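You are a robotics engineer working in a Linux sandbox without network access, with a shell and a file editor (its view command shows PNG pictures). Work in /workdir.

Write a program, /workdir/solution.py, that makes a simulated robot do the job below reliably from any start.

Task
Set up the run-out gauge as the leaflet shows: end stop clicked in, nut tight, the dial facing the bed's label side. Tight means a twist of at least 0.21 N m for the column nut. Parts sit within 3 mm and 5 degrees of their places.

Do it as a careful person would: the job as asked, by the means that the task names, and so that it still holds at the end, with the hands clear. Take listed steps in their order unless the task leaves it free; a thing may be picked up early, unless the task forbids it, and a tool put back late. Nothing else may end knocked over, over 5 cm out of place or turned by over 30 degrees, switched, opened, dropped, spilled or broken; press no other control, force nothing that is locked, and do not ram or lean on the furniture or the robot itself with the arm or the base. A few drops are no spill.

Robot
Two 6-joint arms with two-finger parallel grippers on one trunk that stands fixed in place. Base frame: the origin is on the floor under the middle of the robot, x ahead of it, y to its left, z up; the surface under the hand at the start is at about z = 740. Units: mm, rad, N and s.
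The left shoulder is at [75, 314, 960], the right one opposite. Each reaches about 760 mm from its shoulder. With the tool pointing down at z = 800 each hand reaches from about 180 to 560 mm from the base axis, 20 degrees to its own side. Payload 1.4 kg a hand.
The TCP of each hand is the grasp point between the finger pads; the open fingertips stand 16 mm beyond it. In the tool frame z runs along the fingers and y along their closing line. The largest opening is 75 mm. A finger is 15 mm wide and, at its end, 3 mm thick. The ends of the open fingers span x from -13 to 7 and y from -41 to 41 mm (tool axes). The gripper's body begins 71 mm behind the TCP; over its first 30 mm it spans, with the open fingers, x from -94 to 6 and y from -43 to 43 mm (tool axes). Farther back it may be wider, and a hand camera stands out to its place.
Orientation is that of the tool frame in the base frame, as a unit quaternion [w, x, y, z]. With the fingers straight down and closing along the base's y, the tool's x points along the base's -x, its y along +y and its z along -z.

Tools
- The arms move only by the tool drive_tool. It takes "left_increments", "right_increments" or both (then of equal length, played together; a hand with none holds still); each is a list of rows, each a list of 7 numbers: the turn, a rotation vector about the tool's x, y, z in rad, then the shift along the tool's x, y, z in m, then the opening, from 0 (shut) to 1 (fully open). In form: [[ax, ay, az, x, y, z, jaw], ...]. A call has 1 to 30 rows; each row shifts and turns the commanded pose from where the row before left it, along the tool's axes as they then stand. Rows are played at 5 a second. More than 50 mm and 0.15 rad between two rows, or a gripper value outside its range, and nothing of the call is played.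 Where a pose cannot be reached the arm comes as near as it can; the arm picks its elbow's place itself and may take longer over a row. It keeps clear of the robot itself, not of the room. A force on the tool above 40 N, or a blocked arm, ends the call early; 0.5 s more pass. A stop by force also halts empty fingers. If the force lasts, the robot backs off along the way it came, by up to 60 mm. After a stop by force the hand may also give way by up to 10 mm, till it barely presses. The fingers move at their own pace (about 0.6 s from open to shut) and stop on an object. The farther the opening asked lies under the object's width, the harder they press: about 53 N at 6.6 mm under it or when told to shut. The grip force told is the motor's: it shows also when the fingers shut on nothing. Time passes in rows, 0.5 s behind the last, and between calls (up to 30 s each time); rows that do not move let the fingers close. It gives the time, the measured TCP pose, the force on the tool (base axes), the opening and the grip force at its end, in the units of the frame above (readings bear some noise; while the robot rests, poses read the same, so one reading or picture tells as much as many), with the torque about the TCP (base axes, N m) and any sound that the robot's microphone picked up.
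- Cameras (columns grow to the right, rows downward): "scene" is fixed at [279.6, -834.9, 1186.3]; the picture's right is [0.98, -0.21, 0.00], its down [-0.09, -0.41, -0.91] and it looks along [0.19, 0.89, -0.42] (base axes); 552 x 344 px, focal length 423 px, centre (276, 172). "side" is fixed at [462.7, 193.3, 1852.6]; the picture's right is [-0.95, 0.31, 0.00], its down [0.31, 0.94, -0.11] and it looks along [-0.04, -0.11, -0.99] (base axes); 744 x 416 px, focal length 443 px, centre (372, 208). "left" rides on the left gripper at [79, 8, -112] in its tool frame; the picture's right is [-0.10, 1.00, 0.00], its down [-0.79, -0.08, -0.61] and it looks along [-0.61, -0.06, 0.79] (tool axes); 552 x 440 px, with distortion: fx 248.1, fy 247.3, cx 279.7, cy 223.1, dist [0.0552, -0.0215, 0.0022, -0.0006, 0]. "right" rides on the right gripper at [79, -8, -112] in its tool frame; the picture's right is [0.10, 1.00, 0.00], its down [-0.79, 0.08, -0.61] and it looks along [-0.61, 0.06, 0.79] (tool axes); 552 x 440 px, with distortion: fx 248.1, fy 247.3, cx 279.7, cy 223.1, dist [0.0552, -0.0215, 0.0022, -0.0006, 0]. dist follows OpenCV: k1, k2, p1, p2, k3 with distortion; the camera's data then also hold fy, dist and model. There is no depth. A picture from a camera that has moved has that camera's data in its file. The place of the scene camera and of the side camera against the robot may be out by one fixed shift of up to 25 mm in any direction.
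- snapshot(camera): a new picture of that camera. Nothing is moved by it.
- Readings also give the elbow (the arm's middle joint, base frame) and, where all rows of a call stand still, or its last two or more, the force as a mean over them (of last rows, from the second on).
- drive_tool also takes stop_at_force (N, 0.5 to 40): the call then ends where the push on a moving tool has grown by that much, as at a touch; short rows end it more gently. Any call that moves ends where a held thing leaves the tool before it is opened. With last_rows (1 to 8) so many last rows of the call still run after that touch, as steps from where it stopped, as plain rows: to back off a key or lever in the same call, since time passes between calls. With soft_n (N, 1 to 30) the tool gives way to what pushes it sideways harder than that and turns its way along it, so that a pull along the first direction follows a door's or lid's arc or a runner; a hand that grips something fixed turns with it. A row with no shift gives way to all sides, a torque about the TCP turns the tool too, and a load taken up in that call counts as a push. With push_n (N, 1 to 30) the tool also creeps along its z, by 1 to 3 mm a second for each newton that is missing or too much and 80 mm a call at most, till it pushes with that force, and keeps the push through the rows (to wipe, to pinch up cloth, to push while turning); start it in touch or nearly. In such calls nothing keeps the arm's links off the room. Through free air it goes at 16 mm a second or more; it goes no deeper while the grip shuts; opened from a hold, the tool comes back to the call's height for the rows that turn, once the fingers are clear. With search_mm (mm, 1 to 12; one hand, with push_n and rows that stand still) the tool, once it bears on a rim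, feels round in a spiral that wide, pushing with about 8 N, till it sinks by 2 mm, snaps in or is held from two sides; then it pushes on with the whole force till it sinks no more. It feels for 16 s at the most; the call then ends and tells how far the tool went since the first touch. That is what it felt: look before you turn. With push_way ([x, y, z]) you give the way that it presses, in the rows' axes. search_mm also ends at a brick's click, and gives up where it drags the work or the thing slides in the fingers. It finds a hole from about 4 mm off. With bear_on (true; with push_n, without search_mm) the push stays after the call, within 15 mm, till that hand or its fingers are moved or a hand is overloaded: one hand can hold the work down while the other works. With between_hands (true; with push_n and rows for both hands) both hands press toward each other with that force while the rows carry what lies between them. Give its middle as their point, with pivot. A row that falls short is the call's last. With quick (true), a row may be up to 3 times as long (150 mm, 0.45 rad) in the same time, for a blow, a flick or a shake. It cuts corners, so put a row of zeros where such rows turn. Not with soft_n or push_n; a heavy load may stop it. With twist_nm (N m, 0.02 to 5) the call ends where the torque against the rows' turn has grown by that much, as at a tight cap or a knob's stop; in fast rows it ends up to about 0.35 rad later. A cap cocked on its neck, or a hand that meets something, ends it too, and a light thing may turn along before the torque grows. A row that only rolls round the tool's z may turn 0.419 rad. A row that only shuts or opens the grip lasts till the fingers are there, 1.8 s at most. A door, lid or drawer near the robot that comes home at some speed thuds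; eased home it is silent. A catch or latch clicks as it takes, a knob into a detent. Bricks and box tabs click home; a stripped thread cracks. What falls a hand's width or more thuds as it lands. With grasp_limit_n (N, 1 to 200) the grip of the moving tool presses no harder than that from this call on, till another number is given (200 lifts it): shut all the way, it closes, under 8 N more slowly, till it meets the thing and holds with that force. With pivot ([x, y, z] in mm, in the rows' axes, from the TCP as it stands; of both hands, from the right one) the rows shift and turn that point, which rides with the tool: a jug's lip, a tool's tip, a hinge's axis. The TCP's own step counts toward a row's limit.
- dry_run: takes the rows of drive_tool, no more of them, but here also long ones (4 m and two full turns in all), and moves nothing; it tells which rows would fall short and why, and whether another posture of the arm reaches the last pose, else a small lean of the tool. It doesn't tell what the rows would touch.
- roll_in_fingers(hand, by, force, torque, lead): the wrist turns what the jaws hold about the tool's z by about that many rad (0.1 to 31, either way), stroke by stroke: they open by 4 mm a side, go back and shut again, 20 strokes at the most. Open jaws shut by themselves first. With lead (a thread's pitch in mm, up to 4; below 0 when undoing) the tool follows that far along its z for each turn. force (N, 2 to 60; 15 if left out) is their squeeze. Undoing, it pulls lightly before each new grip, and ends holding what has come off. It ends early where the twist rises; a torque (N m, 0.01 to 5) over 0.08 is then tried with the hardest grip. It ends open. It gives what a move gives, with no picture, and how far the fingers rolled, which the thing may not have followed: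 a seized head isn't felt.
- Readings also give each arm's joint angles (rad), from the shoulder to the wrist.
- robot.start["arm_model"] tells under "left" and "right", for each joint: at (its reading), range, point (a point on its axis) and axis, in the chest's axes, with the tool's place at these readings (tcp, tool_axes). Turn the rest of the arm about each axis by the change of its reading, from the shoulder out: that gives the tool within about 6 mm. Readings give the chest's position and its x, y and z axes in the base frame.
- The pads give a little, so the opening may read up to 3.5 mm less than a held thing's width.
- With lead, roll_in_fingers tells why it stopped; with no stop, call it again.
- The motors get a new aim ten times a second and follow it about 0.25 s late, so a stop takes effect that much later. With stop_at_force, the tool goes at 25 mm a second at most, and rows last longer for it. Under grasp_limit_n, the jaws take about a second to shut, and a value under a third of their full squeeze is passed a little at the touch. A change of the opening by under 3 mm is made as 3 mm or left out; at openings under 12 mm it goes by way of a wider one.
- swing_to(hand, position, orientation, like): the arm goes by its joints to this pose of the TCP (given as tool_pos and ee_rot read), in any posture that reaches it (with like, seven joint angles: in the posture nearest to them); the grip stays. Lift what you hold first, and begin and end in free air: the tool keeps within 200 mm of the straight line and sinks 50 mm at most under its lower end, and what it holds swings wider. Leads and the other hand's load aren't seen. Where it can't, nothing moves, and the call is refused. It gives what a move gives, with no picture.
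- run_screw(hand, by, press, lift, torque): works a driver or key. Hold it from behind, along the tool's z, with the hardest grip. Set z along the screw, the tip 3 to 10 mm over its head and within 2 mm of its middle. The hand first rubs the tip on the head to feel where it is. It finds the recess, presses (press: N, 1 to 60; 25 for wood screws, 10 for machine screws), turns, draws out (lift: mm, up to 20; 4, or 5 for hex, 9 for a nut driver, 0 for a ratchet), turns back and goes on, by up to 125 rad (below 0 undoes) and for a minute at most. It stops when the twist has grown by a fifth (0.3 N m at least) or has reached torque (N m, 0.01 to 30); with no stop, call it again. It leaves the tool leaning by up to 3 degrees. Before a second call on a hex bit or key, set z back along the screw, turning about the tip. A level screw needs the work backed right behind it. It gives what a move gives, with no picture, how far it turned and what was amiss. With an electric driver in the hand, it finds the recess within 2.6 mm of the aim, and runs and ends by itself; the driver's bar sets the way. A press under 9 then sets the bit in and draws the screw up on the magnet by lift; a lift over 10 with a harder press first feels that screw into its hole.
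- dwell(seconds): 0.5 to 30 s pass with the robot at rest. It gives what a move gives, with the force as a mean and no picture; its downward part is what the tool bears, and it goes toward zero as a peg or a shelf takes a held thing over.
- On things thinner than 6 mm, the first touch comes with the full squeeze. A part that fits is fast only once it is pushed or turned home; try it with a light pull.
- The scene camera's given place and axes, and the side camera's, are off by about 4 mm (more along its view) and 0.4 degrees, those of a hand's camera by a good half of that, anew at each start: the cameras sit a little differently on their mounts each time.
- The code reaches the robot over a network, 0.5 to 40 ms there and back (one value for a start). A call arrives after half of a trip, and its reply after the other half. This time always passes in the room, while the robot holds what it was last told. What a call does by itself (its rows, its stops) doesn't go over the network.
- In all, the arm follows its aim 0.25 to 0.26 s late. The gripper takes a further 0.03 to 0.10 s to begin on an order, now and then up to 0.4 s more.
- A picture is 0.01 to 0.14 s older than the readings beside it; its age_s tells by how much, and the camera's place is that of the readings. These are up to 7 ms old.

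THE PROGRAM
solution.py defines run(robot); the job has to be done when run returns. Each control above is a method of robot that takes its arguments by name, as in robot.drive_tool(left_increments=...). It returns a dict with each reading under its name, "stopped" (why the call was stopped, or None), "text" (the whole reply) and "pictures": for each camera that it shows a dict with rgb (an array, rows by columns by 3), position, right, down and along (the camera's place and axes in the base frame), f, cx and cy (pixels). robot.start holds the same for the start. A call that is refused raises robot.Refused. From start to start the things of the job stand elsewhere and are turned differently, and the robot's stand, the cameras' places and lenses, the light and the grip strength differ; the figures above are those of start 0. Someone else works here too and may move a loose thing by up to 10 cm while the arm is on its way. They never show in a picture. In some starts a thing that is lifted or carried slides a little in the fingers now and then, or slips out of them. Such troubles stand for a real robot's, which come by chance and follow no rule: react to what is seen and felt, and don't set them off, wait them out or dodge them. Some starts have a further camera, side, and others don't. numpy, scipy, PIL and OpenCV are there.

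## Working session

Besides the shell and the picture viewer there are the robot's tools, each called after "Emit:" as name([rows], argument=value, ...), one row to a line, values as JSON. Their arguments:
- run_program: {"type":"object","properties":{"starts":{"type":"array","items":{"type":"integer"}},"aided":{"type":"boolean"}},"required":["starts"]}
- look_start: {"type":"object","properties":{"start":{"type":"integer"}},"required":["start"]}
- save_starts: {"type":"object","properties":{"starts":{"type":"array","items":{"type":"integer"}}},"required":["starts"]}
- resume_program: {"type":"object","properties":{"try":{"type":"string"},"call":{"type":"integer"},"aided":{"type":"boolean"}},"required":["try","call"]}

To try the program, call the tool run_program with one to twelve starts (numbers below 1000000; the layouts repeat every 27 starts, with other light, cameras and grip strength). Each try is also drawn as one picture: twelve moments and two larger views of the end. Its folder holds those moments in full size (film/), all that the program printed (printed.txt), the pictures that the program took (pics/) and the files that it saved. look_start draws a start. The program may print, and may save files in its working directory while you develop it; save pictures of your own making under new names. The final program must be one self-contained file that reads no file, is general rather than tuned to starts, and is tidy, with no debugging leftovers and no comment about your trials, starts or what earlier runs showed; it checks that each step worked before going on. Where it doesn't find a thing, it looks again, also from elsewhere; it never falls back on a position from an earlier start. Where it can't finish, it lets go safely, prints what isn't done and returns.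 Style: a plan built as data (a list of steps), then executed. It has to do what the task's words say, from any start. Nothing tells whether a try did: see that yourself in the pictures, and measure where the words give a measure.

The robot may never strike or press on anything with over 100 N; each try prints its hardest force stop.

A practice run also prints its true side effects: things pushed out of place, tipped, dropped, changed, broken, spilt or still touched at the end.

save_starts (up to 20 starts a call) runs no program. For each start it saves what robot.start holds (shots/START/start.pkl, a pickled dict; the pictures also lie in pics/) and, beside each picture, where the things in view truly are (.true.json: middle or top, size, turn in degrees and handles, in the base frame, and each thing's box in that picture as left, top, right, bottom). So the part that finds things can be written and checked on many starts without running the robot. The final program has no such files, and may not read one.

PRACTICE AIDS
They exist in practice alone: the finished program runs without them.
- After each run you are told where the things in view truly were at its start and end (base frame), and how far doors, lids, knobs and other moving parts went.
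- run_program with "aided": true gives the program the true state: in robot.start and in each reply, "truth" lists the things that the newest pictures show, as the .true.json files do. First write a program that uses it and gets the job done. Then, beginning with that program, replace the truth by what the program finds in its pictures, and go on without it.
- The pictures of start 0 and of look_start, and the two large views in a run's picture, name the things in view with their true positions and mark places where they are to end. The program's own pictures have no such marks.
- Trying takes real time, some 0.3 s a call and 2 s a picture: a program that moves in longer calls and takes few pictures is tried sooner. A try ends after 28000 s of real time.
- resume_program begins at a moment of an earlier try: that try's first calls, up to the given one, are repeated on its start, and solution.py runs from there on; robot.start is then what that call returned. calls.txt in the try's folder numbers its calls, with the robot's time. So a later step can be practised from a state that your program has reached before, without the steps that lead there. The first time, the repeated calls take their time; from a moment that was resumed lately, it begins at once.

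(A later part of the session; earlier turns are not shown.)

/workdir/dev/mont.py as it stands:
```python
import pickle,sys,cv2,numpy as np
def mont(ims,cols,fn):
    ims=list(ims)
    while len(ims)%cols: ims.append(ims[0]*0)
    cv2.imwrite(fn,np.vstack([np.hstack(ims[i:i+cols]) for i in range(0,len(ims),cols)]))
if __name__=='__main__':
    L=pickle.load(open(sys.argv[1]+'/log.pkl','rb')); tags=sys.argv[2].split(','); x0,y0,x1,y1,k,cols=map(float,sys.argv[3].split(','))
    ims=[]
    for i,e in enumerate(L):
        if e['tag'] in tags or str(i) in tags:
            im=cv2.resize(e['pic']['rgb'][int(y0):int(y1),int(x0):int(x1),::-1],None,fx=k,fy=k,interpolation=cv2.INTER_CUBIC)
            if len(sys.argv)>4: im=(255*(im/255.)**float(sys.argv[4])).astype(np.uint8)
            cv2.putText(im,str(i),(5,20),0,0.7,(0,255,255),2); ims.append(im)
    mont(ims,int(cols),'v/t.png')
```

```bash
cd /workdir && cat src/g_job.py; cat dev/hooks.py; cat dev/r1.py dev/r5.py dev/r6.py dev/r7.py dev/n.sh
```

```text
# -------------------------------------------------------------------------------------------- the job

@dataclass(eq=False)
class Step:
    """One part of the leaflet: its name, its kind, what it goes on and where, and how it is seated."""
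    name: str
    kind: Kind
    base: str
    goal: np.ndarray
    depth: float   # how far over its seat the part is free
    seat: str = 'set'
    start: tuple = (0, 0, 0)   # from its goal to where it is lowered to, in the base's axes


PLAN = [
    Step('stand by the stop', STAND, 'bed', shift(-75, BAR_Y, BED_TOP), 10),
    Step('other stand', STAND, 'bed', shift(75, BAR_Y, BED_TOP), 10),
    Step('first roller', ROLLER, 'stand by the stop', shift(0, 16.5, 35) @ ALONG_X, 22),
    Step('second roller', ROLLER, 'stand by the stop', shift(0, -16.5, 35) @ ALONG_X, 22),
    Step('third roller', ROLLER, 'other stand', shift(0, 16.5, 35) @ ALONG_X, 22),
    Step('fourth roller', ROLLER, 'other stand', shift(0, -16.5, 35) @ ALONG_X, 22),
    Step('end stop', STOP, 'bed', shift(-128.5, BAR_Y, BED_TOP), 12, 'click', (0, 0, 1)),
    Step('column', COLUMN, 'bed', shift(0, 36, SOCKET_TOP), 27),
    Step('test bar', BAR, 'bed', shift(-.5, BAR_Y, 65.2) @ ALONG_X, 16, 'slide', (9, 0, 0)),
    Step('dial arm', DIAL_ARM, 'column', shift(0, -29, 48.5), 31),
    Step('nut', NUT, 'column', shift(z=62.5), 10, 'screw', (0, 0, 7.4)),
    Step('dial', DIAL, 'dial arm', shift(0, -29, 14), 38),
]
SURVEY = ((300, 380, 0, 0), (470, 340, 0, 10), (470, 120, -15, 10), (310, 130, -20, 0))   # x, y, heading, tilt
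LOOSE = (BED, RACK, HOLDER, REST, STAND, STAND, DIAL, DIAL_ARM, NUT)
STORED = ((HOLDER, COLUMN, shift(z=42)), (HOLDER, STOP, shift(-62, 0, 42)), (REST, BAR, shift(z=24.5) @ ALONG_X),
          *((RACK, ROLLER, shift(0, y, 35) @ ALONG_X) for y in (-69, -23, 23, 69)))
PITCH, TWIST = 1.25, .48   # of the nut's thread; the twist (N m) leaves a margin for the joints' friction
PRESS = 7   # how far a part is sent past what it bears on, which makes about 3 N


class Job:
    def __init__(self, robot):
        self.cell = cell = Cell(robot)
        stores = {kind: cell.add(kind) for kind in LOOSE}
        for store, kind, where in STORED:
            cell.add(kind, stores[store], where, spread(.5, .5, 2 if kind is BAR else .5, 1, 1, 2))
        self.built = {'bed': stores[BED]}

    # ------------------------------------------------------------------------------------- looking

    def survey(self):
        """Finds all things and learns the arms' errors on the way."""
        cell = self.cell
        for arm in cell.arms:
            cell.check_mount(arm, View(cell.robot.start['pictures'][arm.name]))
            arm.set_opening(24)
        for arm in cell.arms:
            park(cell, cell.other(arm))
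            for x, y, heading, tilt in SURVEY:
                attitude = turn(Z, -arm.side * heading * DEG) @ turn(Y, -tilt * DEG) @ DOWN
                travel(cell, arm, shift(x, -arm.side * y, 965) @ attitude)
                cell.scan(arm)
        self.find_lost()
        cell.belief.cov *= 4

    def find_lost(self):
        for thing in self.cell.things:
            if thing.lost:
                self.cell.floor = HIGH
                self.search(thing)
        self.cell.fence_in()

    def search(self, thing):
        """Looks for a lost thing where it was last seen or glimpsed, and then all over the table."""
        cell, tried = self.cell, []
        spots = [np.array([x, y, TABLE]) for y in (-130, 130, -360, 380) for x in (320, 560)]
        while thing.lost:
            hints = [spot for _, spot in sorted(thing.hints, key=lambda hint: -hint[0])] if len(tried) < 5 else []
            fresh = [spot for spot in hints + spots if all(np.linalg.norm(spot - old) > 60 for old in tried)]
            if not fresh:
                raise Trouble(f'the {thing.kind.name} is not to be found')
            tried.append(fresh[0])
            arm = self.nearest_arm(fresh[0])
            park(cell, cell.other(arm))
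            if look_at(cell, arm, fresh[0], 250 + thing.shape.radius / 2, from_above):
                cell.scan(arm)

    def nearest_arm(self, point):
        return min((arm for arm in self.cell.arms if not arm.held), key=lambda arm: np.linalg.norm(point - arm.foot[:3, 3]))

    def inspect(self, thing):
        """Has a close look at a loose thing."""
        cell, arm = self.cell, self.nearest_arm(thing.middle)
        park(cell, cell.other(arm))
        if look_at(cell, arm, thing.middle, 190 + thing.shape.radius / 2, from_above):
            cell.tell_from_twins(arm, self.sight(arm, thing), thing)

    def sight(self, arm, thing, least=SEEN):
        """Makes sure that a thing is where it is believed to be."""
        view = self.cell.snapshot(arm)
        result = self.cell.observe(arm, view, [thing])[thing]
        if result and result.found < least:
            if not isinstance(thing.parent, Arm):
                (thing.root if thing.stored else thing).lose(fell=thing.free and thing.parent is not None)
            raise Trouble(f'the {thing.kind.name} is not where it was')
        return view

    def look(self, eyes, *things):
        return [self.cell.observe(eye, last=things) for eye in eyes]

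    def watch(self, arm, target, solids):
        """Sends the other hand to look at a target from the side; returns the arms whose cameras show it."""
        cell, other = self.cell, self.cell.other(arm)
        own = unit(target - arm.camera.pose[:3, 3])
        blockers = [(shape, pose(p=-target) @ M, 3) for shape, M in arm.solids() + solids]
        blockers += [(t.shape, pose(p=-target) @ t.pose, 0) for t in cell.things
                     if t.known and t.shape.gap(apply(inverse(t.pose), target[None]))[0] > 12]

        def liking(sights):
            hidden = ~unhidden(-200 * sights, blockers)
            return 2.5 * (sights @ own) ** 2 + 4 * (sights[:, 2] + .55) ** 2 + 10 * hidden

        return [arm, other] if look_at(cell, other, target, 175, liking, solids) else [arm]

    # ------------------------------------------------------------------------------------ handling

    def take(self, thing, move):
        """Steers the open hand on to a thing by sight and grips it."""
        cell, arm = self.cell, move.arm
        arm.set_opening(opening_for(move.width))
        approach(cell, arm, thing.pose @ move.tool)
        if thing.root.parent is None:
            thing.root.loosen(thing.root.cov_in_room(.7, .7, 0, 0, 0, .5))
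        cell.check_mount(arm, self.sight(arm, thing))
        for back, within in ((30, 2.5), (14, 2.5), (0, 1.5)):
            settle(arm, thing.pose @ move.tool @ shift(z=-back), within)
            self.sight(arm, thing, GONE)
        settle(arm, thing.pose @ move.tool, 1.5)
        arm.set_opening(0)
        if not move.width - 5 < arm.opening < move.width + 2.5:
            shut = arm.opening
            self.back_off(arm, move.width)
            raise Trouble(f'the fingers shut to {shut:.0f} mm on the {thing.kind.name}')
        self.hold(arm, thing, move.tool, move.width)

    def hold(self, arm, thing, tool, width):
        """Notes that the fingers have shut on a thing, which centres it between them."""
        if thing.stored:
            thing.root.loosen(thing.root.cov_in_room(2, 2, 0, 0, 0, 1))
        thing.attach(arm)
        arm.held, arm.width, thing.fitted, thing.stored = thing, width, False, False
        thing.loosen(arm.cov_of_held(.5, 1.5, .5, 3, 1.5, 3))
        self.cell.belief.learn(thing, arm, inverse(tool), np.linalg.inv(arm.cov_of_held(30, .4, 30, 1.5, 60, 1.5)))

    def check_hold(self, arm):
        """Sees how the thing now sits in the fingers."""
        arm.held.loosen(arm.cov_of_held(1, .1, 1, .3, 3, .3))
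        self.look([arm], arm.held)

    def back_off(self, arm, width, by=35):
        arm.held = None
        arm.set_opening(opening_for(width))
        line(arm, arm.pose @ shift(z=-by), 8)

    def let_go(self, arm, base):
        """Leaves the held thing on a base (None for the table)."""
        thing = arm.held
        arm.press()
        thing.attach(base)
        thing.loosen(thing.cov_in_room(.7, .7, 1, 1.5, 1.5, 1.5))
        self.back_off(arm, arm.width)

    def pick(self, thing, move, lift):
        """Grips a thing and lifts it straight up."""
        park(self.cell, self.cell.other(move.arm))
        self.take(thing, move)
        line(move.arm, shift(z=lift) @ move.arm.pose, 6, free=False)
        self.check_hold(move.arm)

    def set_down(self, move):
        cell, arm, thing = self.cell, move.arm, move.arm.held
        park(cell, cell.other(arm))
        travel(cell, arm, shift(z=24) @ move.place @ inverse(thing.local))
        self.check_hold(arm)
        line(arm, shift(z=7) @ move.place @ inverse(thing.local), 6)
        line(arm, shift(z=-PRESS) @ move.place @ inverse(thing.local), 3, free=False)
        self.let_go(arm, None)
        thing.lay(thing.pose, move.place)
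        thing.loosen(thing.cov_in_room(2.5, 2.5, 0, 0, 0, 3))
        thing.fell = True
        self.sight(arm, thing)

    def hand_over(self, giver, move):
        cell, thing = self.cell, giver.held
        park(cell, move.arm)
        travel(cell, giver, move.place @ inverse(thing.local))
        self.check_hold(giver)
        self.take(thing, move)
        self.back_off(giver, giver.width, 70)
        self.check_hold(move.arm)

    def fetch(self, step):
        """Gets the step's part into a hand, in a grip that can fit it; returns that move."""
        cell = self.cell
        thing = min((t for t in cell.things if t.kind is step.kind and not t.fitted),
                    key=lambda t: (t.parent is None or t.stored, t.stored, t.middle[0]))
        if thing.parent is None and len(step.kind.twins):
            self.inspect(thing)
        for _ in range(6):
            route = Route(cell, thing, self.built[step.base].pose @ step.goal, step.depth, step.seat == 'screw')
            if not isinstance(thing.parent, Arm):
                move = route.pick()
                if not np.isfinite(move.cost):
                    raise Trouble(f'no hand can grip the {thing.kind.name}')
                self.pick(thing, move, step.depth + 15 if thing.parent else 25)
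            move = route.carry(thing.parent, thing.parent.width)
            note('carry', move.what, move.cost)
            if not np.isfinite(move.cost):
                break
            if move.what == 'fit':
                return move
            if move.what == 'set down':
                self.set_down(move)
            else:
                self.hand_over(thing.parent, move)
        raise Trouble(f'the {thing.kind.name} cannot be brought to its place')

    # ------------------------------------------------------------------------------------- fitting

    def seat(self, step, move):
        """Where the part is lowered to."""
        return self.built[step.base].pose @ pose(p=step.start) @ step.goal @ move.place

    def hover(self, step, move):
        """Brings the held part over its seat; returns the arms whose cameras show it."""
        cell, arm, thing, base = self.cell, move.arm, move.arm.held, self.built[step.base]

        def tool(height):
            return shift(z=height) @ self.seat(step, move) @ inverse(thing.local)

        park(cell, cell.other(arm))
        travel(cell, arm, tool(step.depth + 14))
        self.check_hold(arm)
        room = hand_solids(tool(0), FULL_OPENING) + hand_solids(tool(0) @ shift(z=-40), FULL_OPENING)
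        eyes = self.watch(arm, self.seat(step, move)[:3, 3] + 8 * Z, room)
        self.look(eyes, base, thing)
        line(arm, tool(step.depth + 4), 5)
        self.look(eyes, base, thing)
        return eyes

    def insert(self, step, move, eyes):
        """Lowers the held part; where it bears on a rim, it is lifted and tried anew in a widening pattern."""
        arm, thing, misses, centre = move.arm, move.arm.held, 0, np.zeros(3)
        phase = np.arange(10) * np.pi / 3
        while True:
            seat = self.seat(step, move)
            axis, height = pose(p=seat[:3, 3]), thing.pose[2, 3] - seat[2, 3]
            if height < 1.2 + .3 * min(misses, 3):
                return
            if misses > 20:
                line(arm, shift(z=step.depth + 12 - height) @ arm.pose, 5, free=False)
                raise Trouble(f'the {thing.kind.name} does not go in')
            aim = centre + .55 * np.sqrt(misses) * turn(Z, 2.4 * misses)[:3, 0]
            heights = height + (np.r_[2, 2, np.linspace(1, -PRESS, 8)] if misses else np.linspace(-2, -PRESS, 10))
            circle = shift(.7 * np.cos(phase + misses), .7 * np.sin(phase + misses), heights)
            twist = turn(Z, DEG * min(.3 * misses, 1.5) * np.sin(1.3 * phase + 2 * misses))
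            path = pose(p=aim) @ axis @ circle @ twist @ inverse(axis) @ seat @ inverse(thing.local)
            arm.follow(arm.solve(path), free=False)
            miss = thing.pose[:3, 3] - seat[:3, 3]
            note('  peck', misses, 'aim', aim[:2], 'miss', miss)
            if miss[2] < min(height - 3, step.depth - 3):
                misses, centre = 0, (centre + miss * [1, 1, 0]) / 2
            else:
                misses += 1
                if misses % 7 == 0:
                    thing.loosen(arm.cov_of_held(.5, .3, .5, .5, 2, .5))
                    self.look(eyes, self.built[step.base], thing)

    def set(self, step, move):
        """A part that merely sits in its place needs nothing more."""

    def click(self, step, move):
        """Presses the part harder and harder till its catch is heard."""
        for force in (7, 10, 13, 16, 19, 22, 25):
            reply = move.arm.press(force)
            note(force, reply[f'{move.arm.name}_contact_force'], words(reply))
            if reply.get('heard'):
                return
        raise Trouble(f'the {step.kind.name} does not click in')

    def slide(self, step, move):
        """Slides the part along the bed till it has met the end stop."""
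        arm, base = move.arm, self.built[step.base]
        line(arm, base.pose @ shift(x=-9) @ step.goal @ move.place @ inverse(arm.held.local), 2, free=False)

    def screw(self, step, move):
        """Runs the nut down in strokes about its axis, and tightens it."""
        cell, arm, nut, column = self.cell, move.arm, move.arm.held, self.built[step.base]
        start, height = inverse(column.pose) @ self.seat(step, move) @ inverse(nut.local), step.start[2]
        angles = np.arange(-180, 181, 5) * DEG

        def tools(angle):
            return column.pose @ shift(z=height - step.start[2]) @ turn(Z, angle) @ start

        balls = placed(hand_balls(opening_for(arm.width)), shift(z=-height) @ tools(angles))
        blocked = ~np.isfinite(arm.strain(tools(angles))) | (clearance(cell, arm, balls, other=True) < 1.5)
        low = angles[blocked & (angles < 0)].max(initial=-np.pi) + 5 * DEG
        high = angles[blocked & (angles > 0)].min(initial=np.pi) - 5 * DEG
        note('strokes', low / DEG, high / DEG)
        at, turned = 0, 0
        while turned < 12 * 2 * np.pi and high - low > 15 * DEG:
            if at < low + 5 * DEG:
                arm.set_opening(arm.width + 11)
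                arm.follow(arm.solve(tools(np.linspace(at, high, int((high - at) / .13) + 2)[1:])))
                arm.set_opening(0)
                at = high
            before, pace = nut.pose, .13 if height > 1.3 else .07
            stroke = shift(z=-2) @ tools(np.linspace(at, low, int((at - low) / pace) + 2)[1:])
            stopped = arm.follow(arm.solve(stroke), free=False, twist_nm=.25)['stopped']
            for _ in range(8) if stopped else ():
                twist = arm.press(twist=TWIST)[f'{arm.name}_torque'][2]
                note('twist', twist, off(nut, column, step.goal))
                if twist > .8 * TWIST:
                    return nut.loosen(nut.cov_in_room(1.5, 1.5, 2, 2, 2, 0))
            R = nut.pose[:3, :3] @ before[:3, :3].T
            gone = (np.arctan2(R[0, 1], R[0, 0]) + .3) % (2 * np.pi) - .3
            at, turned, height = at - gone, turned + max(gone, .3), max(height - PITCH * gone / (2 * np.pi), 0)
            note('turned', turned / DEG, height, off(nut, column, step.goal)[:3], stopped)
        raise Trouble('the nut does not come tight')

    def fit(self, step, move):
        cell, arm, thing, base = self.cell, move.arm, move.arm.held, self.built[step.base]
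        eyes = self.hover(step, move)
        note('hover', off(thing, base, step.goal @ move.place))
        self.insert(step, move, eyes)
        getattr(self, step.seat)(step, move)
        self.let_go(arm, base)
        self.look(eyes, base, thing)
        note('released', off(thing, base, step.goal @ move.place))
        thing.move(inverse(move.place))
        thing.fitted, self.built[step.name] = True, thing
        cell.belief.learn(thing, base, step.goal, np.linalg.inv(spread(.3, .3, .4, .4, .4, 1)))

    def do(self, step):
        self.fit(step, self.fetch(step))


# ======================= dev hooks
import pickle, os, time, traceback, builtins
np.set_printoptions(precision=2,suppress=True,linewidth=200)
exec(open('/workdir/dev/draw.py').read())
class Logged:
    def __init__(s,robot):
        s.robot=robot; s.start=robot.start; s.Refused=robot.Refused; s.n=0; s.f=open('log.pkl','wb'); s.last=robot.start; s.truth=robot.start.get('truth'); s.dump('start',{},robot.start)
    def dump(s,name,kw,r):
        r=dict(r)
        if r.get('pictures'): r['pictures']={c:{**p,'rgb':cv2.imencode('.png',p['rgb'])[1]} for c,p in r['pictures'].items() if c in('left','right')}
        pickle.dump((name,kw,r),s.f); s.f.flush()
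    def __getattr__(s,name):
        def call(**kw):
            r=getattr(s.robot,name)(**kw); s.n+=1; s.dump(name,kw,r)
            if name!='snapshot': s.last=r
            elif r.get('truth'): s.truth=r['truth']
            return r
        return call
class Pk(pickle.Pickler):
    def persistent_id(s,o):
        if isinstance(o,Logged): return 'robot'
        if isinstance(o,Kind): return 'K'+o.name
        if isinstance(o,Step): return 'P'+o.name
        if isinstance(o,Shape):
            for k in KINDS:
                if k.shape is o: return 'S'+k.name
class Un(pickle.Unpickler):
    def persistent_load(s,i):
        if i=='robot': return s.robot
        if i[0]=='P': return [p for p in PLAN if p.name==i[1:]][0]
        k=[k for k in KINDS if k.name==i[1:]][0]
        return k if i[0]=='K' else k.shape
    def find_class(s,m,n): return globals()[n] if n in('Job','Cell','Arm','Thing','Frame','Filter','Move') else super().find_class(m,n)
KINDS=[BED,RACK,REST,HOLDER,STAND,ROLLER,STOP,COLUMN,BAR,DIAL_ARM,NUT,DIAL]
import types, sys
_m=types.ModuleType('solmod'); sys.modules['solmod']=_m
for _c in (Job,Cell,Arm,Thing,Frame,Filter,Move): _c.__module__='solmod'; setattr(_m,_c.__name__,_c)
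NOTE=open('notes.txt','w'); R=[None]; T0=time.time()
def fmt(a):
    if isinstance(a,(float,np.floating)): return '%.2f'%a
    if isinstance(a,(list,np.ndarray)) and len(a) and isinstance(a[0],(float,np.floating)): return '['+' '.join('%.1f'%x for x in a)+']'
    return str(a)
def note(*a): print('%4d'%(R[0].n if R[0] else 0),*map(fmt,a),file=NOTE,flush=True)
def save_state(job,tag):
    Pk(open('state_%s.pkl'%tag,'wb')).dump(job); note('== state',tag,'call',R[0].n+R[0].base,'real %.0fs'%(time.time()-T0))
    open('state_%s.call'%tag,'w').write(str(R[0].n+R[0].base))
def load_state(robot,path):
    u=Un(open(path,'rb')); u.robot=robot; robot.base=int(open(path.replace('.pkl','.call')).read()); return u.load()
os.makedirs('ov',exist_ok=True)
_observe=Cell.observe
def observe(self,arm,view=None,last=(),within=380):
    view=view or self.snapshot(arm); before={t:inverse(arm.camera.pose)@t.pose for t in last}
    fits=_observe(self,arm,view,last,within)
    cv2.imwrite('ov/%04d.jpg'%R[0].n,overlay(self,arm,view,2,fits),[cv2.IMWRITE_JPEG_QUALITY,88])
    note('   see',arm.name[0],' '.join('%s %s'%(t.kind.name.split()[-1],'%.2f/%.2f d%.1f'%(fits[t].found,fits[t].shown,t.kind.distance(before[t],fits[t].pose)) if fits.get(t) else 'none') for t in last))
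    return fits
Cell.observe=observe
_pick=Job.pick
def pick(self,thing,move,*a):
    note('pick',thing.kind.name,move.arm.name,'cost',move.cost,'tilt %.0f'%(np.arccos(-(thing.pose@move.tool)[2,2])/DEG),'w',move.width,'at',thing.middle); _pick(self,thing,move,*a)
    note('held, off plan',to_vector(move.tool@thing.local)/[1,1,1,DEG,DEG,DEG],'opening',move.arm.opening)
Job.pick=pick
def begin(robot):
    robot=R[0]=Logged(robot); robot.base=0; return robot
def resume(robot,run,tag):
    robot=begin(robot); job=load_state(robot,glob.glob(f'/workdir/runs/{run}*/state_{tag}.pkl')[0])
    for t in job.cell.things:
        if not hasattr(t,'stored'): t.stored=isinstance(t.parent,Thing) and not t.fitted
    return job
import glob
def off(thing,base,goal): return to_vector(inverse(base.pose@goal)@thing.pose)/[1,1,1,DEG,DEG,DEG]
def words(r): return ' | '.join(l for l in r['text'].split('\n') if not l.startswith(('left','right','chest','time','stops so')))[:400]
def guarded(f):
    def run(robot):
        try: f(robot)
        except Exception: note(traceback.format_exc()); print(traceback.format_exc()[-200:])
    return run
def to_hover(job,step):
    cell=job.cell; move=job.fetch(step)
    arm,thing,base=move.arm,move.arm.held,job.built[step.base]; goal=step.goal@move.place
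    tool=lambda h: shift(z=h)@base.pose@goal@inverse(thing.local)
    park(cell,cell.other(arm)); travel(cell,arm,tool(step.depth+14)); job.check_hold(arm)
    eyes=job.watch(arm,(base.pose@goal)[:3,3]+8*Z,hand_solids(tool(0),75)+hand_solids(tool(0)@shift(z=-40),75))
    for e in eyes: cell.observe(e,last=[base,thing])
    return arm,thing,base,goal,tool,eyes
@guarded
def run(robot):
    robot=begin(robot); job=Job(robot)
    job.survey(); save_state(job,0)
    for i,step in enumerate(PLAN[:10]):
        job.do(step); save_state(job,i+1)
_screw=Job.screw
def screw(self,step,move):
    _screw(self,step,move); arm=move.arm; nut=arm.held; col=self.built[step.base]
    for tw in (0,.2,.4,.6,.8,1.,0):
        r=arm.press(twist=tw); note('test',tw,str(r[arm.name+'_torque']),r[arm.name+'_contact_force'],off(nut,col,step.goal),words(r))
Job.screw=screw
@guarded
def run(robot):
    job=resume(robot,'021',10)
    for i,step in list(enumerate(PLAN))[10:]:
        job.do(step); save_state(job,i+1)
def after_nut(robot):
    job=resume(robot,'021',10); cell=job.cell; col=job.built['column']
    for a in cell.arms: a.read(robot.start); a.aim=a.angles; a.jaw=a.opening/75
    nut=[t for t in cell.things if t.kind is NUT][0]; nut.put(col,PLAN[10].goal,spread(.3,.3,.3,.3,.3,.3)); nut.fitted=True; job.built['nut']=nut
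    return job,cell,col,nut
@guarded
def run(robot):
    job,cell,col,nut=after_nut(robot); arm=cell.arms[0]
    job.look(cell.arms,col,nut)
    def tool(yaw,z,tilt,x=0): return nut.pose@shift(z=z)@turn(Z,(yaw+90)*DEG)@turn(Y,-tilt*DEG)@DOWN@pose(p=-PAD-[x,0,0])
    line(arm,shift(z=15)@arm.pose,5)
    for yaw,z,tilt,x in ((0,12,10,0),(0,9,10,0),(0,7.5,10,0),(0,3,10,0),(0,-2,10,0),(0,3,10,-4),(0,3,10,3),(0,3,30,0),(0,9,30,0),(0,12,30,0),(0,13,45,0),(0,6,45,0),(0,12,10,0)):
        span=8 if z<7 else 14
        if not np.isfinite(arm.strain(tool(yaw,z,tilt,x))): note('unreachable',yaw,z,tilt); continue
        arm.set_opening(42); line(arm,tool(yaw+span,20,tilt,x),10); line(arm,tool(yaw+span,z,tilt,x),4); job.look(cell.arms,col,nut); settle(arm,tool(yaw+span,z,tilt,x),1)
        rel=apply(inverse(nut.pose)@arm.pose,PAD[None])[0]
        arm.set_opening(0); T=[]
        for a in np.linspace(span,-span,5)[1:]:
            r=line(arm,tool(yaw+a,z,tilt,x),5,free=False); T.append(r['left_torque'][2])
        arm.press(); o=arm.opening; arm.set_opening(42)
        r=line(arm,tool(yaw-span-8,z+3,tilt,x),5)
        note((yaw,z,tilt,x),'pad at',rel,'open',o,'slip',str(T),'free',r['left_torque'][2])
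        line(arm,tool(yaw-span,20,tilt,x),10)
def after_nut(robot):
    job=resume(robot,'021',10); cell=job.cell; col=job.built['column']
    for a in cell.arms: a.read(robot.start); a.aim=a.angles; a.jaw=a.opening/75
    nut=[t for t in cell.things if t.kind is NUT][0]; nut.put(col,PLAN[10].goal,spread(.3,.3,.3,.3,.3,.3)); nut.fitted=True; job.built['nut']=nut
    return job,cell,col,nut
@guarded
def run(robot):
    job,cell,col,nut=after_nut(robot); arm=cell.arms[0]
    job.look(cell.arms,col,nut)
    def tool(yaw,z,tilt,x=0): return nut.pose@shift(z=z)@turn(Z,(yaw+90)*DEG)@turn(Y,-tilt*DEG)@DOWN@pose(p=-PAD-[x,0,0])
    line(arm,shift(z=15)@arm.pose,5); z,tilt=10,10
    arm.set_opening(42); line(arm,tool(-40,20,tilt),20); line(arm,tool(-40,z,tilt),4); job.look(cell.arms,col,nut); settle(arm,tool(-40,z,tilt),1)
    arm.set_opening(0)
    def yaw(): R=(inverse(nut.pose)@arm.pose)[:3,:3]; return (np.arctan2(R[1,1],R[0,1])/DEG-180+180)%360-180
    def tr():
        T={t['name']:t for t in cell.robot.snapshot(camera='left')['truth']}
        return T
    note(tr().get('column nut'))
    for A in (np.r_[np.arange(-38,-26,2.),np.arange(-26,10,6.)],np.r_[np.arange(4,-20,-6.),np.arange(-20,-110,-3.)]):
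        for a in A:
            r=arm.follow(arm.solve(np.array([tool(a,z,tilt)]*2)),free=False); T=tr()
            note('%.0f'%yaw(),'Tz %.2f'%r['left_torque'][2],'J6 %.2f'%((arm.aim-arm.angles)[5]*10),r['left_contact_force'],'nut',T.get('column nut',{}).get('yaw'),'arm',T.get('dial arm',{}).get('yaw'),r['left_grip_width'],r['left_finger_force'],r.get('heard') or '')
    arm.press(); arm.set_opening(42)
#!/bin/bash
# compact notes of a run
for d in /workdir/runs/$1*; do echo "# $(basename $d)"; grep -v ' see ' $d/notes.txt | cut -c1-170 | awk '/peck/{printf "%s:%s,%s,%s ", $3,$8,$9,$10; next} {print}'; done
```

```bash
cd /workdir
cat runs/026*/notes.txt | grep -v ' see ' | cut -c1-200; cat runs/026*/printed.txt | tail -30 | cut -c1-300; ls runs/026*; cat dev/sim.py
```

```text
  13 {'name': 'column nut', 'centre': [478.0, 85.0, 855.0], 'size': [28.0, 28.0, 14.0], 'yaw': 95.0, 'tilt': 0, 'foot_top_z': [848.0, 862.0]}
  15 -39 Tz -0.07 J6 0.16 [-1.2 0.6 -0.2] nut 97.00 arm -81.00 27.00 56.70 
  17 -37 Tz -0.10 J6 0.19 [-1.7 1.3 0.5] nut 98.00 arm -80.00 27.00 57.30 
  19 -35 Tz -0.15 J6 0.28 [-7.2 2.8 0.6] nut 100.00 arm -80.00 27.00 57.40 
  21 -33 Tz -0.11 J6 0.26 [-1.1 1.2 1.5] nut 102.00 arm -80.00 27.00 56.90 
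  23 -31 Tz -0.08 J6 0.28 [-0.8 0.5 1.3] nut 104.00 arm -80.00 27.00 56.60 
  25 -29 Tz -0.08 J6 0.26 [2.0 -1.0 0.2] nut 106.00 arm -80.00 27.00 56.80 
  27 -27 Tz -0.09 J6 0.26 [-1.7 1.2 0.9] nut 108.00 arm -80.00 27.00 57.20 
  29 -21 Tz -0.10 J6 0.25 [-0.1 0.7 2.7] nut 114.00 arm -80.00 27.00 56.90 
  31 -15 Tz -0.06 J6 0.21 [-2.4 1.3 2.0] nut 120.00 arm -80.00 27.00 56.90 
  33 -9 Tz -0.09 J6 0.16 [-1.6 0.4 0.1] nut 126.00 arm -80.00 27.00 57.20 
  35 -3 Tz -0.04 J6 0.17 [2.0 -0.7 2.1] nut 132.00 arm -80.00 27.00 56.80 
  37 3 Tz -0.04 J6 0.20 [-1.3 0.2 2.8] nut 138.00 arm -80.00 27.00 56.80 
  39 3 Tz -0.03 J6 0.17 [-2.4 -0.2 1.0] nut 138.00 arm -80.00 27.00 57.30 
  41 -2 Tz 0.04 J6 0.03 [2.7 -1.3 1.0] nut 132.00 arm -83.00 27.00 56.70 
  43 -8 Tz 0.01 J6 -0.00 [-2.5 1.7 -0.5] nut 127.00 arm -83.00 27.00 56.70 
  45 -14 Tz 0.11 J6 -0.11 [0.8 -2.9 1.0] nut 121.00 arm -83.00 27.00 56.70 
  47 -20 Tz 0.10 J6 -0.10 [0.5 -1.0 1.4] nut 115.00 arm -83.00 27.00 57.20 
  49 -23 Tz 0.12 J6 -0.05 [-1.7 1.5 -0.9] nut 112.00 arm -83.00 27.00 56.80 
  51 -26 Tz 0.12 J6 -0.11 [1.3 -0.9 1.3] nut 110.00 arm -83.00 27.00 56.90 
  53 -29 Tz 0.12 J6 -0.05 [-2.0 -0.5 0.2] nut 106.00 arm -83.00 27.00 57.10 
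  55 -32 Tz 0.14 J6 -0.08 [-2.5 0.1 0.4] nut 103.00 arm -83.00 27.00 57.10 
  57 -35 Tz 0.09 J6 -0.06 [-5.2 2.8 1.3] nut 100.00 arm -83.00 27.00 57.30 
  59 -38 Tz 0.10 J6 -0.13 [-2.2 1.0 -0.4] nut 98.00 arm -83.00 27.00 56.90 
  61 -40 Tz 0.11 J6 -0.15 [2.6 -0.7 2.8] nut 95.00 arm -83.00 27.00 57.00 
  63 -44 Tz 0.15 J6 -0.12 [-6.2 3.5 -0.3] nut 92.00 arm -83.00 27.00 57.10 
  65 -46 Tz 0.15 J6 -0.16 [-0.9 -1.6 0.7] nut 89.00 arm -83.00 27.00 56.90 
  67 -50 Tz 0.12 J6 -0.11 [-2.7 1.0 -0.2] nut 86.00 arm -83.00 27.00 57.30 
  69 -52 Tz 0.13 J6 -0.16 [-0.2 -1.6 2.2] nut 83.00 arm -83.00 27.00 57.10 
  71 -55 Tz 0.28 J6 -0.29 [-0.1 -0.9 0.1] nut 81.00 arm -83.00 27.00 57.00 
  73 -58 Tz 0.22 J6 -0.23 [4.6 -1.9 1.6] nut 78.00 arm -83.00 27.00 57.30 
  75 -61 Tz 0.17 J6 -0.18 [2.3 -2.0 1.6] nut 75.00 arm -83.00 27.00 56.80 
  77 -64 Tz 0.29 J6 -0.26 [-2.8 1.8 -0.4] nut 72.00 arm -84.00 27.00 57.50 
  79 -67 Tz 0.24 J6 -0.23 [2.2 -1.0 0.8] nut 70.00 arm -83.00 27.00 56.90 
  81 -70 Tz 0.26 J6 -0.25 [-0.7 0.7 -0.2] nut 67.00 arm -83.00 27.00 57.00 
  83 -73 Tz 0.22 J6 -0.23 [-1.1 -0.4 1.4] nut 64.00 arm -84.00 27.00 57.30 
  85 -75 Tz 0.24 J6 -0.31 [0.7 -0.3 1.5] nut 61.00 arm -84.00 27.00 57.20 
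  87 -78 Tz 0.27 J6 -0.35 [2.2 -1.3 0.1] nut 58.00 arm -84.00 27.00 56.30 
  89 -81 Tz 0.31 J6 -0.31 [0.8 -1.3 0.5] nut 55.00 arm -84.00 27.00 56.50 
  91 -84 Tz 0.25 J6 -0.31 [3.6 -1.3 1.7] nut 52.00 arm -84.00 27.00 57.20 
  93 -87 Tz 0.32 J6 -0.35 [-0.2 -0.6 0.5] nut 49.00 arm -84.00 27.00 56.90 
  95 -90 Tz 0.31 J6 -0.32 [-1.4 0.6 0.6] nut 46.00 arm -84.00 27.00 56.90 
  97 -93 Tz 0.33 J6 -0.30 [-0.9 -0.6 0.6] nut 43.00 arm -84.00 27.00 57.00 
  99 -96 Tz 0.35 J6 -0.39 [1.2 -0.5 1.4] nut 41.00 arm -84.00 27.00 56.80 
 101 -99 Tz 0.34 J6 -0.38 [-1.4 -0.4 -1.2] nut 38.00 arm -84.00 27.00 57.00 
 103 -102 Tz 0.30 J6 -0.33 [0.3 -0.9 0.4] nut 37.00 arm -84.00 27.20 56.80 
 105 -106 Tz 0.31 J6 -0.26 [-1.6 0.4 1.0] nut 37.00 arm -84.00 27.20 56.60 
calls.txt
film.png
log.pkl
notes.txt
ov
printed.txt
solution.py
exec(open('/workdir/dev/lib.py').read())
import traceback
VERB='-v' in sys.argv
def note(*a):
    if VERB: print(*a)
class Sim:
    class Refused(Exception): pass
    def __init__(s,n):
        s.start=Fake(n).start; s.n=0; s.t=0; s.side={'left':-1,'right':1}; s.r={k:v for k,v in s.start.items() if k!='pictures'}; s.block={'left':0,'right':0}
        s.foot={h:shift(*s.start['arm_model'][h]['point'][0][:2])@pose(p=s.start['chest position']) for h in s.side}
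        s.cmd={h:link_frames(s.side[h],np.delete(s.start[h+'_joint angles'],2))[-1] for h in s.side}; s.q={h:np.delete(s.start[h+'_joint angles'],2) for h in s.side}
    def drive_tool(s,**kw):
        s.n+=1; r=s.r=dict(s.r); r['stopped']=None; r['text']=''
        for h in s.side:
            for row in kw.get(h+'_increments',()):
                assert np.linalg.norm(row[3:6])<=.05 and np.linalg.norm(row[:3])<=.15,row
                s.cmd[h]=s.cmd[h]@from_vector(np.r_[np.array(row[3:6])*1000,row[:3]]); q=solve_joints(s.side[h],s.cmd[h]); s.t+=.2
                assert apart(link_frames(s.side[h],q)[-1],s.cmd[h])[0]<1 and (q>JOINT_LOW-.05).all() and (q<JOINT_HIGH+.05).all(),q
                s.q[h]=q+np.clip(s.q[h]-q,-Arm.FRICTION,Arm.FRICTION)
                if row[6]*75>s.block[h]: s.block[h]=0
                if row[6]==0 and not s.block[h]: s.block[h]=s.w
                r[h+'_grip_width']=max(row[6]*75,s.block[h])
            r[h+'_joint angles']=np.insert(s.q[h],2,0); r[h+'_tool_pos']=(s.foot[h]@link_frames(s.side[h],s.q[h])[-1])[:3,3]
        s.t+=.5; r['heard']='snap'
        for h in s.side: r[h+'_torque']=[0,0,.5]; r[h+'_contact_force']=[0,0,0]
        if 'twist_nm' in kw:
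            s.turn=getattr(s,'turn',0)+sum(np.linalg.norm(row[:3]) for h in s.side for row in kw.get(h+'_increments',()))
            if s.turn>39: r['stopped']='torque'
        return r
def off(thing,base,goal): return to_vector(inverse(base.pose@goal)@thing.pose)/[1,1,1,DEG,DEG,DEG]
def words(r): return ''
good=Fit(HERE,0,0,.9,.9,0,0)
Cell.snapshot=lambda s,arm:None
Cell.check_mount=Cell.tell_from_twins=lambda *a:None
Cell.observe=lambda s,arm,view=None,last=(),within=0:{t:good for t in s.things}
Cell.scan=lambda s,arm:None

_t=Job.take
def t(s,thing,move):
    r=s.cell.robot; o=move.arm.set_opening
    def so(w):
        if w==0: r.block[move.arm.name]=move.width
        return o(w)
    move.arm.set_opening=so; _t(s,thing,move); del move.arm.set_opening; r.w=move.width
Job.take=t
def layout(n):
    T={}
    for m in (n%27,n%27+27):
        if m<40:
            for t in truth(m):
                if t['name'] in NAMES and not any(u['name']==t['name'] and np.linalg.norm(np.subtract(u['centre'],t['centre']))<30 for u in T.values()): T[len(T)]=t
        break
    return list(T.values())
def place(job,n):
    T=truth(n)
    for th in job.cell.things:
        if th.parent: continue
        c=[t for t in T if NAMES.get(t['name']) is th.kind]
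        if not c:
            kids={RACK:'steel roller',HOLDER:'square column',REST:'test bar'}.get(th.kind); c=[t for t in T if t['name']==kids]
            if not c or (th.kind is RACK and len(c)<4): raise KeyError(th.kind.name)
            c=[{**c[0],'centre':np.mean([t['centre'] for t in c],0)}]
        else: T.remove(c[0])
        M=shift(*c[0]['centre'][:2])@turn(Z,c[0]['yaw']*DEG)
        th.put(None,M@shift(y=-12)@DIAL.stands[1]@(turn(Z,np.pi) if n%27 in(19,22) else HERE) if th.kind is DIAL else M@th.kind.stands[0],0); th.lost=False
if __name__=='__main__':
  for n in [int(a) for a in sys.argv[1:] if a[0]!='-']:
    t0=time.time(); job=Job(Sim(n)); bad=[]
    try: place(job,n)
    except KeyError as e: print(n,'no truth for',e); continue
    try:
        job.survey()
        for step in PLAN: bad=step.name; job.do(step)
        bad='ok'
    except Trouble as e: bad=f'{bad}: {e} '+str([f'{f.name}' for f in traceback.extract_tb(e.__traceback__)][2:])
    print(n,bad,'calls',job.cell.robot.n,'robot %.0fs real %.0fs'%(job.cell.robot.t,time.time()-t0),flush=True)
```

```bash
cd /workdir && ls; ls shots/3 shots/3/pics; cat dev/lib.py; cat tools_truth.py; cat dev/ov.py dev/draw.py
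```

```text
__pycache__
build.sh
dev
pics
runs
shots
solution.py
src
start0
tools_truth.py
v
shots/3:
pics
start.pkl

shots/3/pics:
000_left.json
000_left.png
000_left.true.json
000_right.json
000_right.png
000_right.true.json
000_scene.json
000_scene.png
000_scene.true.json
000_side.json
000_side.png
000_side.true.json
import sys,pickle,time,glob
for f in sorted(glob.glob('/workdir/src/[a-z]_*.py')): exec(compile(open(f).read(),f,'exec'))
sys.path.insert(0,'/workdir'); sys.path.insert(0,'/workdir/dev')
from tools_truth import truth
from mont import mont
np.set_printoptions(precision=2,suppress=True,linewidth=200)
class Fake:
    def __init__(s,n): s.start=pickle.load(open(f'/workdir/shots/{n}/start.pkl','rb'))
def truth_cell(n):
    cell=Cell(Fake(n)); N={'gauge bed':BED,'roller stand':STAND,'nylon roller holder':RACK,'nylon gauge holder':HOLDER,'dial arm':DIAL_ARM,'column nut':NUT,'small dial indicator':DIAL,'nylon bar rest':REST}
    for t in truth(n):
        if t['name'] in N:
            k=N[t['name']]; M=shift(*t['centre'][:2])@turn(Z,t['yaw']*DEG)
            if k is DIAL: M=M@shift(y=-12)@DIAL.stands[1]@(turn(Z,np.pi) if n%27 in(19,22) else HERE)
            else: M=M@k.stands[0]
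            th=cell.add(k,None,M); th.lost=False
            if k is RACK:
                for y in (-69,-23,23,69): cell.add(ROLLER,th,shift(0,y,35)@ALONG_X)
            if k is HOLDER: cell.add(COLUMN,th,shift(z=42)); cell.add(STOP,th,shift(-62,0,42))
            if k is REST: cell.add(BAR,th,shift(z=24.5)@ALONG_X)
    cell.fence_in(); return cell
exec(open('/workdir/dev/draw.py').read())
NAMES={'gauge bed':BED,'roller stand':STAND,'nylon roller holder':RACK,'nylon gauge holder':HOLDER,'dial arm':DIAL_ARM,'column nut':NUT,'small dial indicator':DIAL,'nylon bar rest':REST}
def load_log(d):
    L=[]; f=open(glob.glob(f'/workdir/runs/{d}*/log.pkl')[0],'rb')
    while True:
        try: L.append(pickle.load(f))
        except Exception: return L
def decode(r):
    r=dict(r)
    if r.get('pictures'): r['pictures']={c:{**p,'rgb':cv2.imdecode(p['rgb'],1)} for c,p in r['pictures'].items()}
    return r
class Start:
    def __init__(s,L): s.start=decode(L[0][2])
def joint_log(d,h):
    """(index, rows, aim joints, measured joints, reply) for each drive call of hand h; the aim is integrated from the start"""
    L=load_log(d); side=-1 if h=='left' else 1; st=L[0][2]; foot=shift(*st['arm_model'][h]['point'][0][:2])@pose(p=st['chest position'])
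    def meas(r):
        T=link_frames(side,np.delete(r[h+'_joint angles'],2))[-1]; T[:3,3]=r[h+'_tool_pos']-foot[:3,3]; return T
    C=meas(st); out=[]
    for i,(name,kw,r) in enumerate(L):
        if name=='drive_tool' and h+'_increments' in kw:
            rows=np.array(kw[h+'_increments'])
            for row in rows: C=C@from_vector(np.r_[row[3:6]*1000,row[:3]])
            out.append((i,rows,solve_joints(side,C),solve_joints(side,meas(r)),r))
    return out
import json,glob,sys
def truth(s):
    T={}
    L=[]
    for f in sorted(glob.glob(f'shots/{s}/pics/*.true.json')):
        for t in json.load(open(f))['things']:
            k=(t['name'],tuple(t['centre']))
            if k not in T: T[k]=t; L.append(t)
    return L
if __name__=='__main__':
  for s in range(0,30):
    L=truth(s)
    print('---',s)
    for t in sorted(L,key=lambda t:t['name']): print('  ',t['name'],t['centre'],t['size'],t['yaw'],t['tilt'])
import sys,glob,cv2,numpy as np
sys.path.insert(0,'/workdir/dev'); from mont import mont
d=glob.glob(f'/workdir/runs/{sys.argv[1]}*')[0]; crop=[300,60,800,520]; k=1; cols=3; ims=[]
for a in sys.argv[2:]:
    if ',' in a: crop=list(map(int,a.split(',')))
    elif a[0]=='x': k=float(a[1:])
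    elif a[0]=='c': cols=int(a[1:])
    else:
        im=cv2.imread(f'{d}/ov/{int(a):04d}.jpg')[crop[1]:crop[3],crop[0]:crop[2]]; im=cv2.resize(im,None,fx=k,fy=k,interpolation=cv2.INTER_AREA if k<1 else cv2.INTER_CUBIC); cv2.putText(im,a,(3,18),0,.6,(0,255,255),2); ims.append(im)
mont(ims,min(cols,len(ims)),'/workdir/v/t.png')
def overlay(cell,arm,view,k=2,fits=None,things=None,crop=None,gamma=1):
    im=cv2.resize((255*(view.image/255)**gamma).astype(np.uint8)[...,::-1],None,fx=k,fy=k,interpolation=cv2.INTER_CUBIC).copy()
    rng=np.random.default_rng(1)
    for t in things or cell.things:
        if not t.known: continue
        M=inverse(arm.camera.pose)@t.pose
        if (M@[*t.shape.centre,1])[2]<10: continue
        p,_,_=visible_edges(view,t.shape,M,cell.blockers(arm.camera.pose,arm,t),rng)
        if not len(p): continue
        uv=(view.project(apply(M,p))+.5)*k
        for u,v in uv.astype(int): im[v,u]=(0,255,0) if k<2.5 else im[v,u]
        if k>=2.5:
            for u,v in uv.astype(int): im[v:v+2,u:u+2]=(0,255,0)
        if fits and fits.get(t): cv2.putText(im,'%.2f'%fits[t].found,tuple(uv.min(0).astype(int)),0,.4,(0,255,255),1)
    if crop is not None: im=im[crop[1]*k:crop[3]*k,crop[0]*k:crop[2]*k]
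    return im
def show_fit(view,result,k=4,size=(500,400),gamma=.8):
    uv=view.project(apply(result.pose,result.points)); lo=np.maximum(uv.min(0)-8,0).astype(int); hi=np.minimum(uv.max(0)+8,view.size).astype(int)
    k=min(size[0]/(hi-lo)[0],size[1]/(hi-lo)[1],9)
    im=cv2.resize((255*(view.image[lo[1]:hi[1],lo[0]:hi[0]]/255)**gamma).astype(np.uint8)[...,::-1],None,fx=k,fy=k,interpolation=cv2.INTER_CUBIC)
    out=np.zeros((size[1]+4,size[0]+4,3),np.uint8); out[:im.shape[0],:im.shape[1]]=im
    for (u,v),t in zip(((uv-lo+.5)*k).astype(int),result.trust): out[v:v+2,u:u+2]=(0,255,0) if t>.5 else (0,255,255) if t>.2 else (0,0,255)
    cv2.putText(out,'%.2f'%result.found,(3,15),0,.5,(0,255,255),1)
    return out
```

```bash
cd /workdir && dev/n.sh 023 | tail -45; dev/n.sh 022 | tail -22
```

```text
  66 turned 1815.49 1.10 [-1.8 2.9 3.2] None
  71 turned 1984.90 0.51 [-1.3 2.3 2.3] None
  76 turned 2154.48 0 [-1.4 2.4 1.3] None
  81 twist 0.19 [0.4 -1.4 1.4 -0.4 -0.3 -86.2]
  82 twist 0.28 [0.5 -1.5 1.4 -0.3 -0.3 -87.2]
  83 twist 0.28 [0.6 -1.7 1.4 -0.2 -0.4 -88.2]
  84 twist 0.31 [0.6 -1.7 1.4 0.1 -0.3 -89.1]
  85 twist 0.32 [0.6 -1.6 1.3 0.1 -0.3 -90.0]
  86 twist 0.31 [0.8 -1.7 1.3 0.4 -0.4 -90.8]
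  87 twist 0.29 [0.9 -1.6 1.5 0.4 -0.4 -91.4]
  88 twist 0.31 [0.8 -1.7 1.5 0.4 -0.4 -92.0]
  88 turned 2176.40 0 [0.8 -1.7 1.5] stopped in row 5 (left hand): the torque grew by the amount asked; the commanded pose is now the measured one
  90 turned 2323.30 0 [1.0 -0.6 0.7] None
  91 Traceback (most recent call last):
  File "solution.py", line 1875, in run
    try: f(robot)
         ~^^^^^^^
  File "solution.py", line 1896, in run
    job.do(step); save_state(job,i+1)
    ~~~~~~^^^^^^
  File "solution.py", line 1798, in do
    self.fit(step, self.fetch(step))
    ~~~~~~~~^^^^^^^^^^^^^^^^^^^^^^^^
  File "solution.py", line 1789, in fit
    getattr(self, step.seat)(step, move)
    ~~~~~~~~~~~~~~~~~~~~~~~~^^^^^^^^^^^^
  File "solution.py", line 1888, in screw
    _screw(self,step,move); arm=move.arm; nut=arm.held; col=self.built[step.base]
    ~~~~~~^^^^^^^^^^^^^^^^
  File "solution.py", line 1767, in screw
    arm.follow(arm.solve(tools(np.linspace(at, high, int((high - at) / .13) + 2)[1:])))
    ~~~~~~~~~~^^^^^^^^^^^^^^^^^^^^^^^^^^^^^^^^^^^^^^^^^^^^^^^^^^^^^^^^^^^^^^^^^^^^^^^^^
  File "solution.py", line 868, in follow
    reply = self.play(rows, **options)
  File "solution.py", line 881, in play
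    reply = self.cell.robot.drive_tool(**{f'{self.name}_increments': chunk}, **options)
  File "solution.py", line 1814, in call
    r=getattr(s.robot,name)(**kw); s.n+=1; s.dump(name,kw,r)
           ~~~~~~~~~~~~^^
Refused: row 1 steps farther than a row can; nothing moved

  36 looked [0.1 -0.4 7.0 1.1 1.1 -119.5]
  42 turned 340 [-0.2 -0.5 5.9 0.0 0.9 20.4] [2.5 -0.5 0.9] [-0.07, -0.06, 0.05] stops so far: 1
  45 looked [-0.8 -0.7 6.1 1.0 -1.2 20.4]
  51 turned 560 [1.0 -0.3 4.6 2.1 0.3 160.5] [-3.6 1.6 1.1] [-0.08, -0.09, 0.06] stops so far: 1
  54 looked [-0.5 -0.5 5.4 -0.3 -1.6 160.4]
  60 turned 780 [-0.6 -1.1 4.8 -0.3 1.3 -59.5] [5.0 -3.7 0.6] [0.09, 0.06, 0.04] stops so far: 1
  63 looked [0.1 -0.7 4.6 2.0 0.6 -59.5]
  69 turned 1000 [-0.9 0.5 3.3 0.5 1.1 80.3] [-5.0 2.2 -0.4] [-0.03, -0.03, 0.07] stops so far: 1
  72 looked [0.0 -1.2 4.1 1.1 -1.3 80.4]
  78 turned 1220 [-0.0 0.4 2.9 -1.0 -0.2 -139.7] [-5.0 2.8 -0.2] [-0.01, 0.0, 0.09] stops so far: 1
  81 looked [-0.7 -1.0 3.2 0.4 1.1 -139.7]
  87 turned 1440 [-0.4 -1.0 2.6 -0.0 -0.3 0.3] [3.6 -2.0 -0.3] [-0.07, -0.05, 0.11] stops so far: 1
  90 looked [-1.2 -1.0 2.4 1.0 -1.3 0.0]
  96 turned 1660 [0.1 -0.9 1.3 1.2 -0.3 139.9] [-6.2 2.2 0.5] [-0.08, 0.05, -0.03] stops so far: 1
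  99 looked [-0.4 -0.7 1.7 -0.3 -2.3 139.9]
 105 turned 1880 [-1.0 -1.5 1.1 -1.0 0.4 -79.9] [1.7 -0.5 -0.6] [-0.01, 0.01, 0.08] stops so far: 1
 108 looked [-0.9 -0.5 0.9 2.4 -0.0 -80.3]
 114 turned 2100 [-1.7 -1.5 0.7 1.1 1.2 59.7] [2.2 -2.4 1.4] [-0.01, -0.01, 0.09] stops so far: 1
 117 looked [-0.7 -0.7 0.2 1.4 -2.1 59.7]
 122 turned 2320 [-0.7 -1.6 0.5 0.5 -1.6 -15.1] [0.8 -0.7 1.0] [-0.03, -0.03, 0.0] stops so far: 1 | stopped in row 12 (left hand): the torque grew by the amount asked; t
 125 looked [0.6 -0.1 -0.1 0.2 -0.2 -15.3]
 125 == state n call 481 real 614s
```

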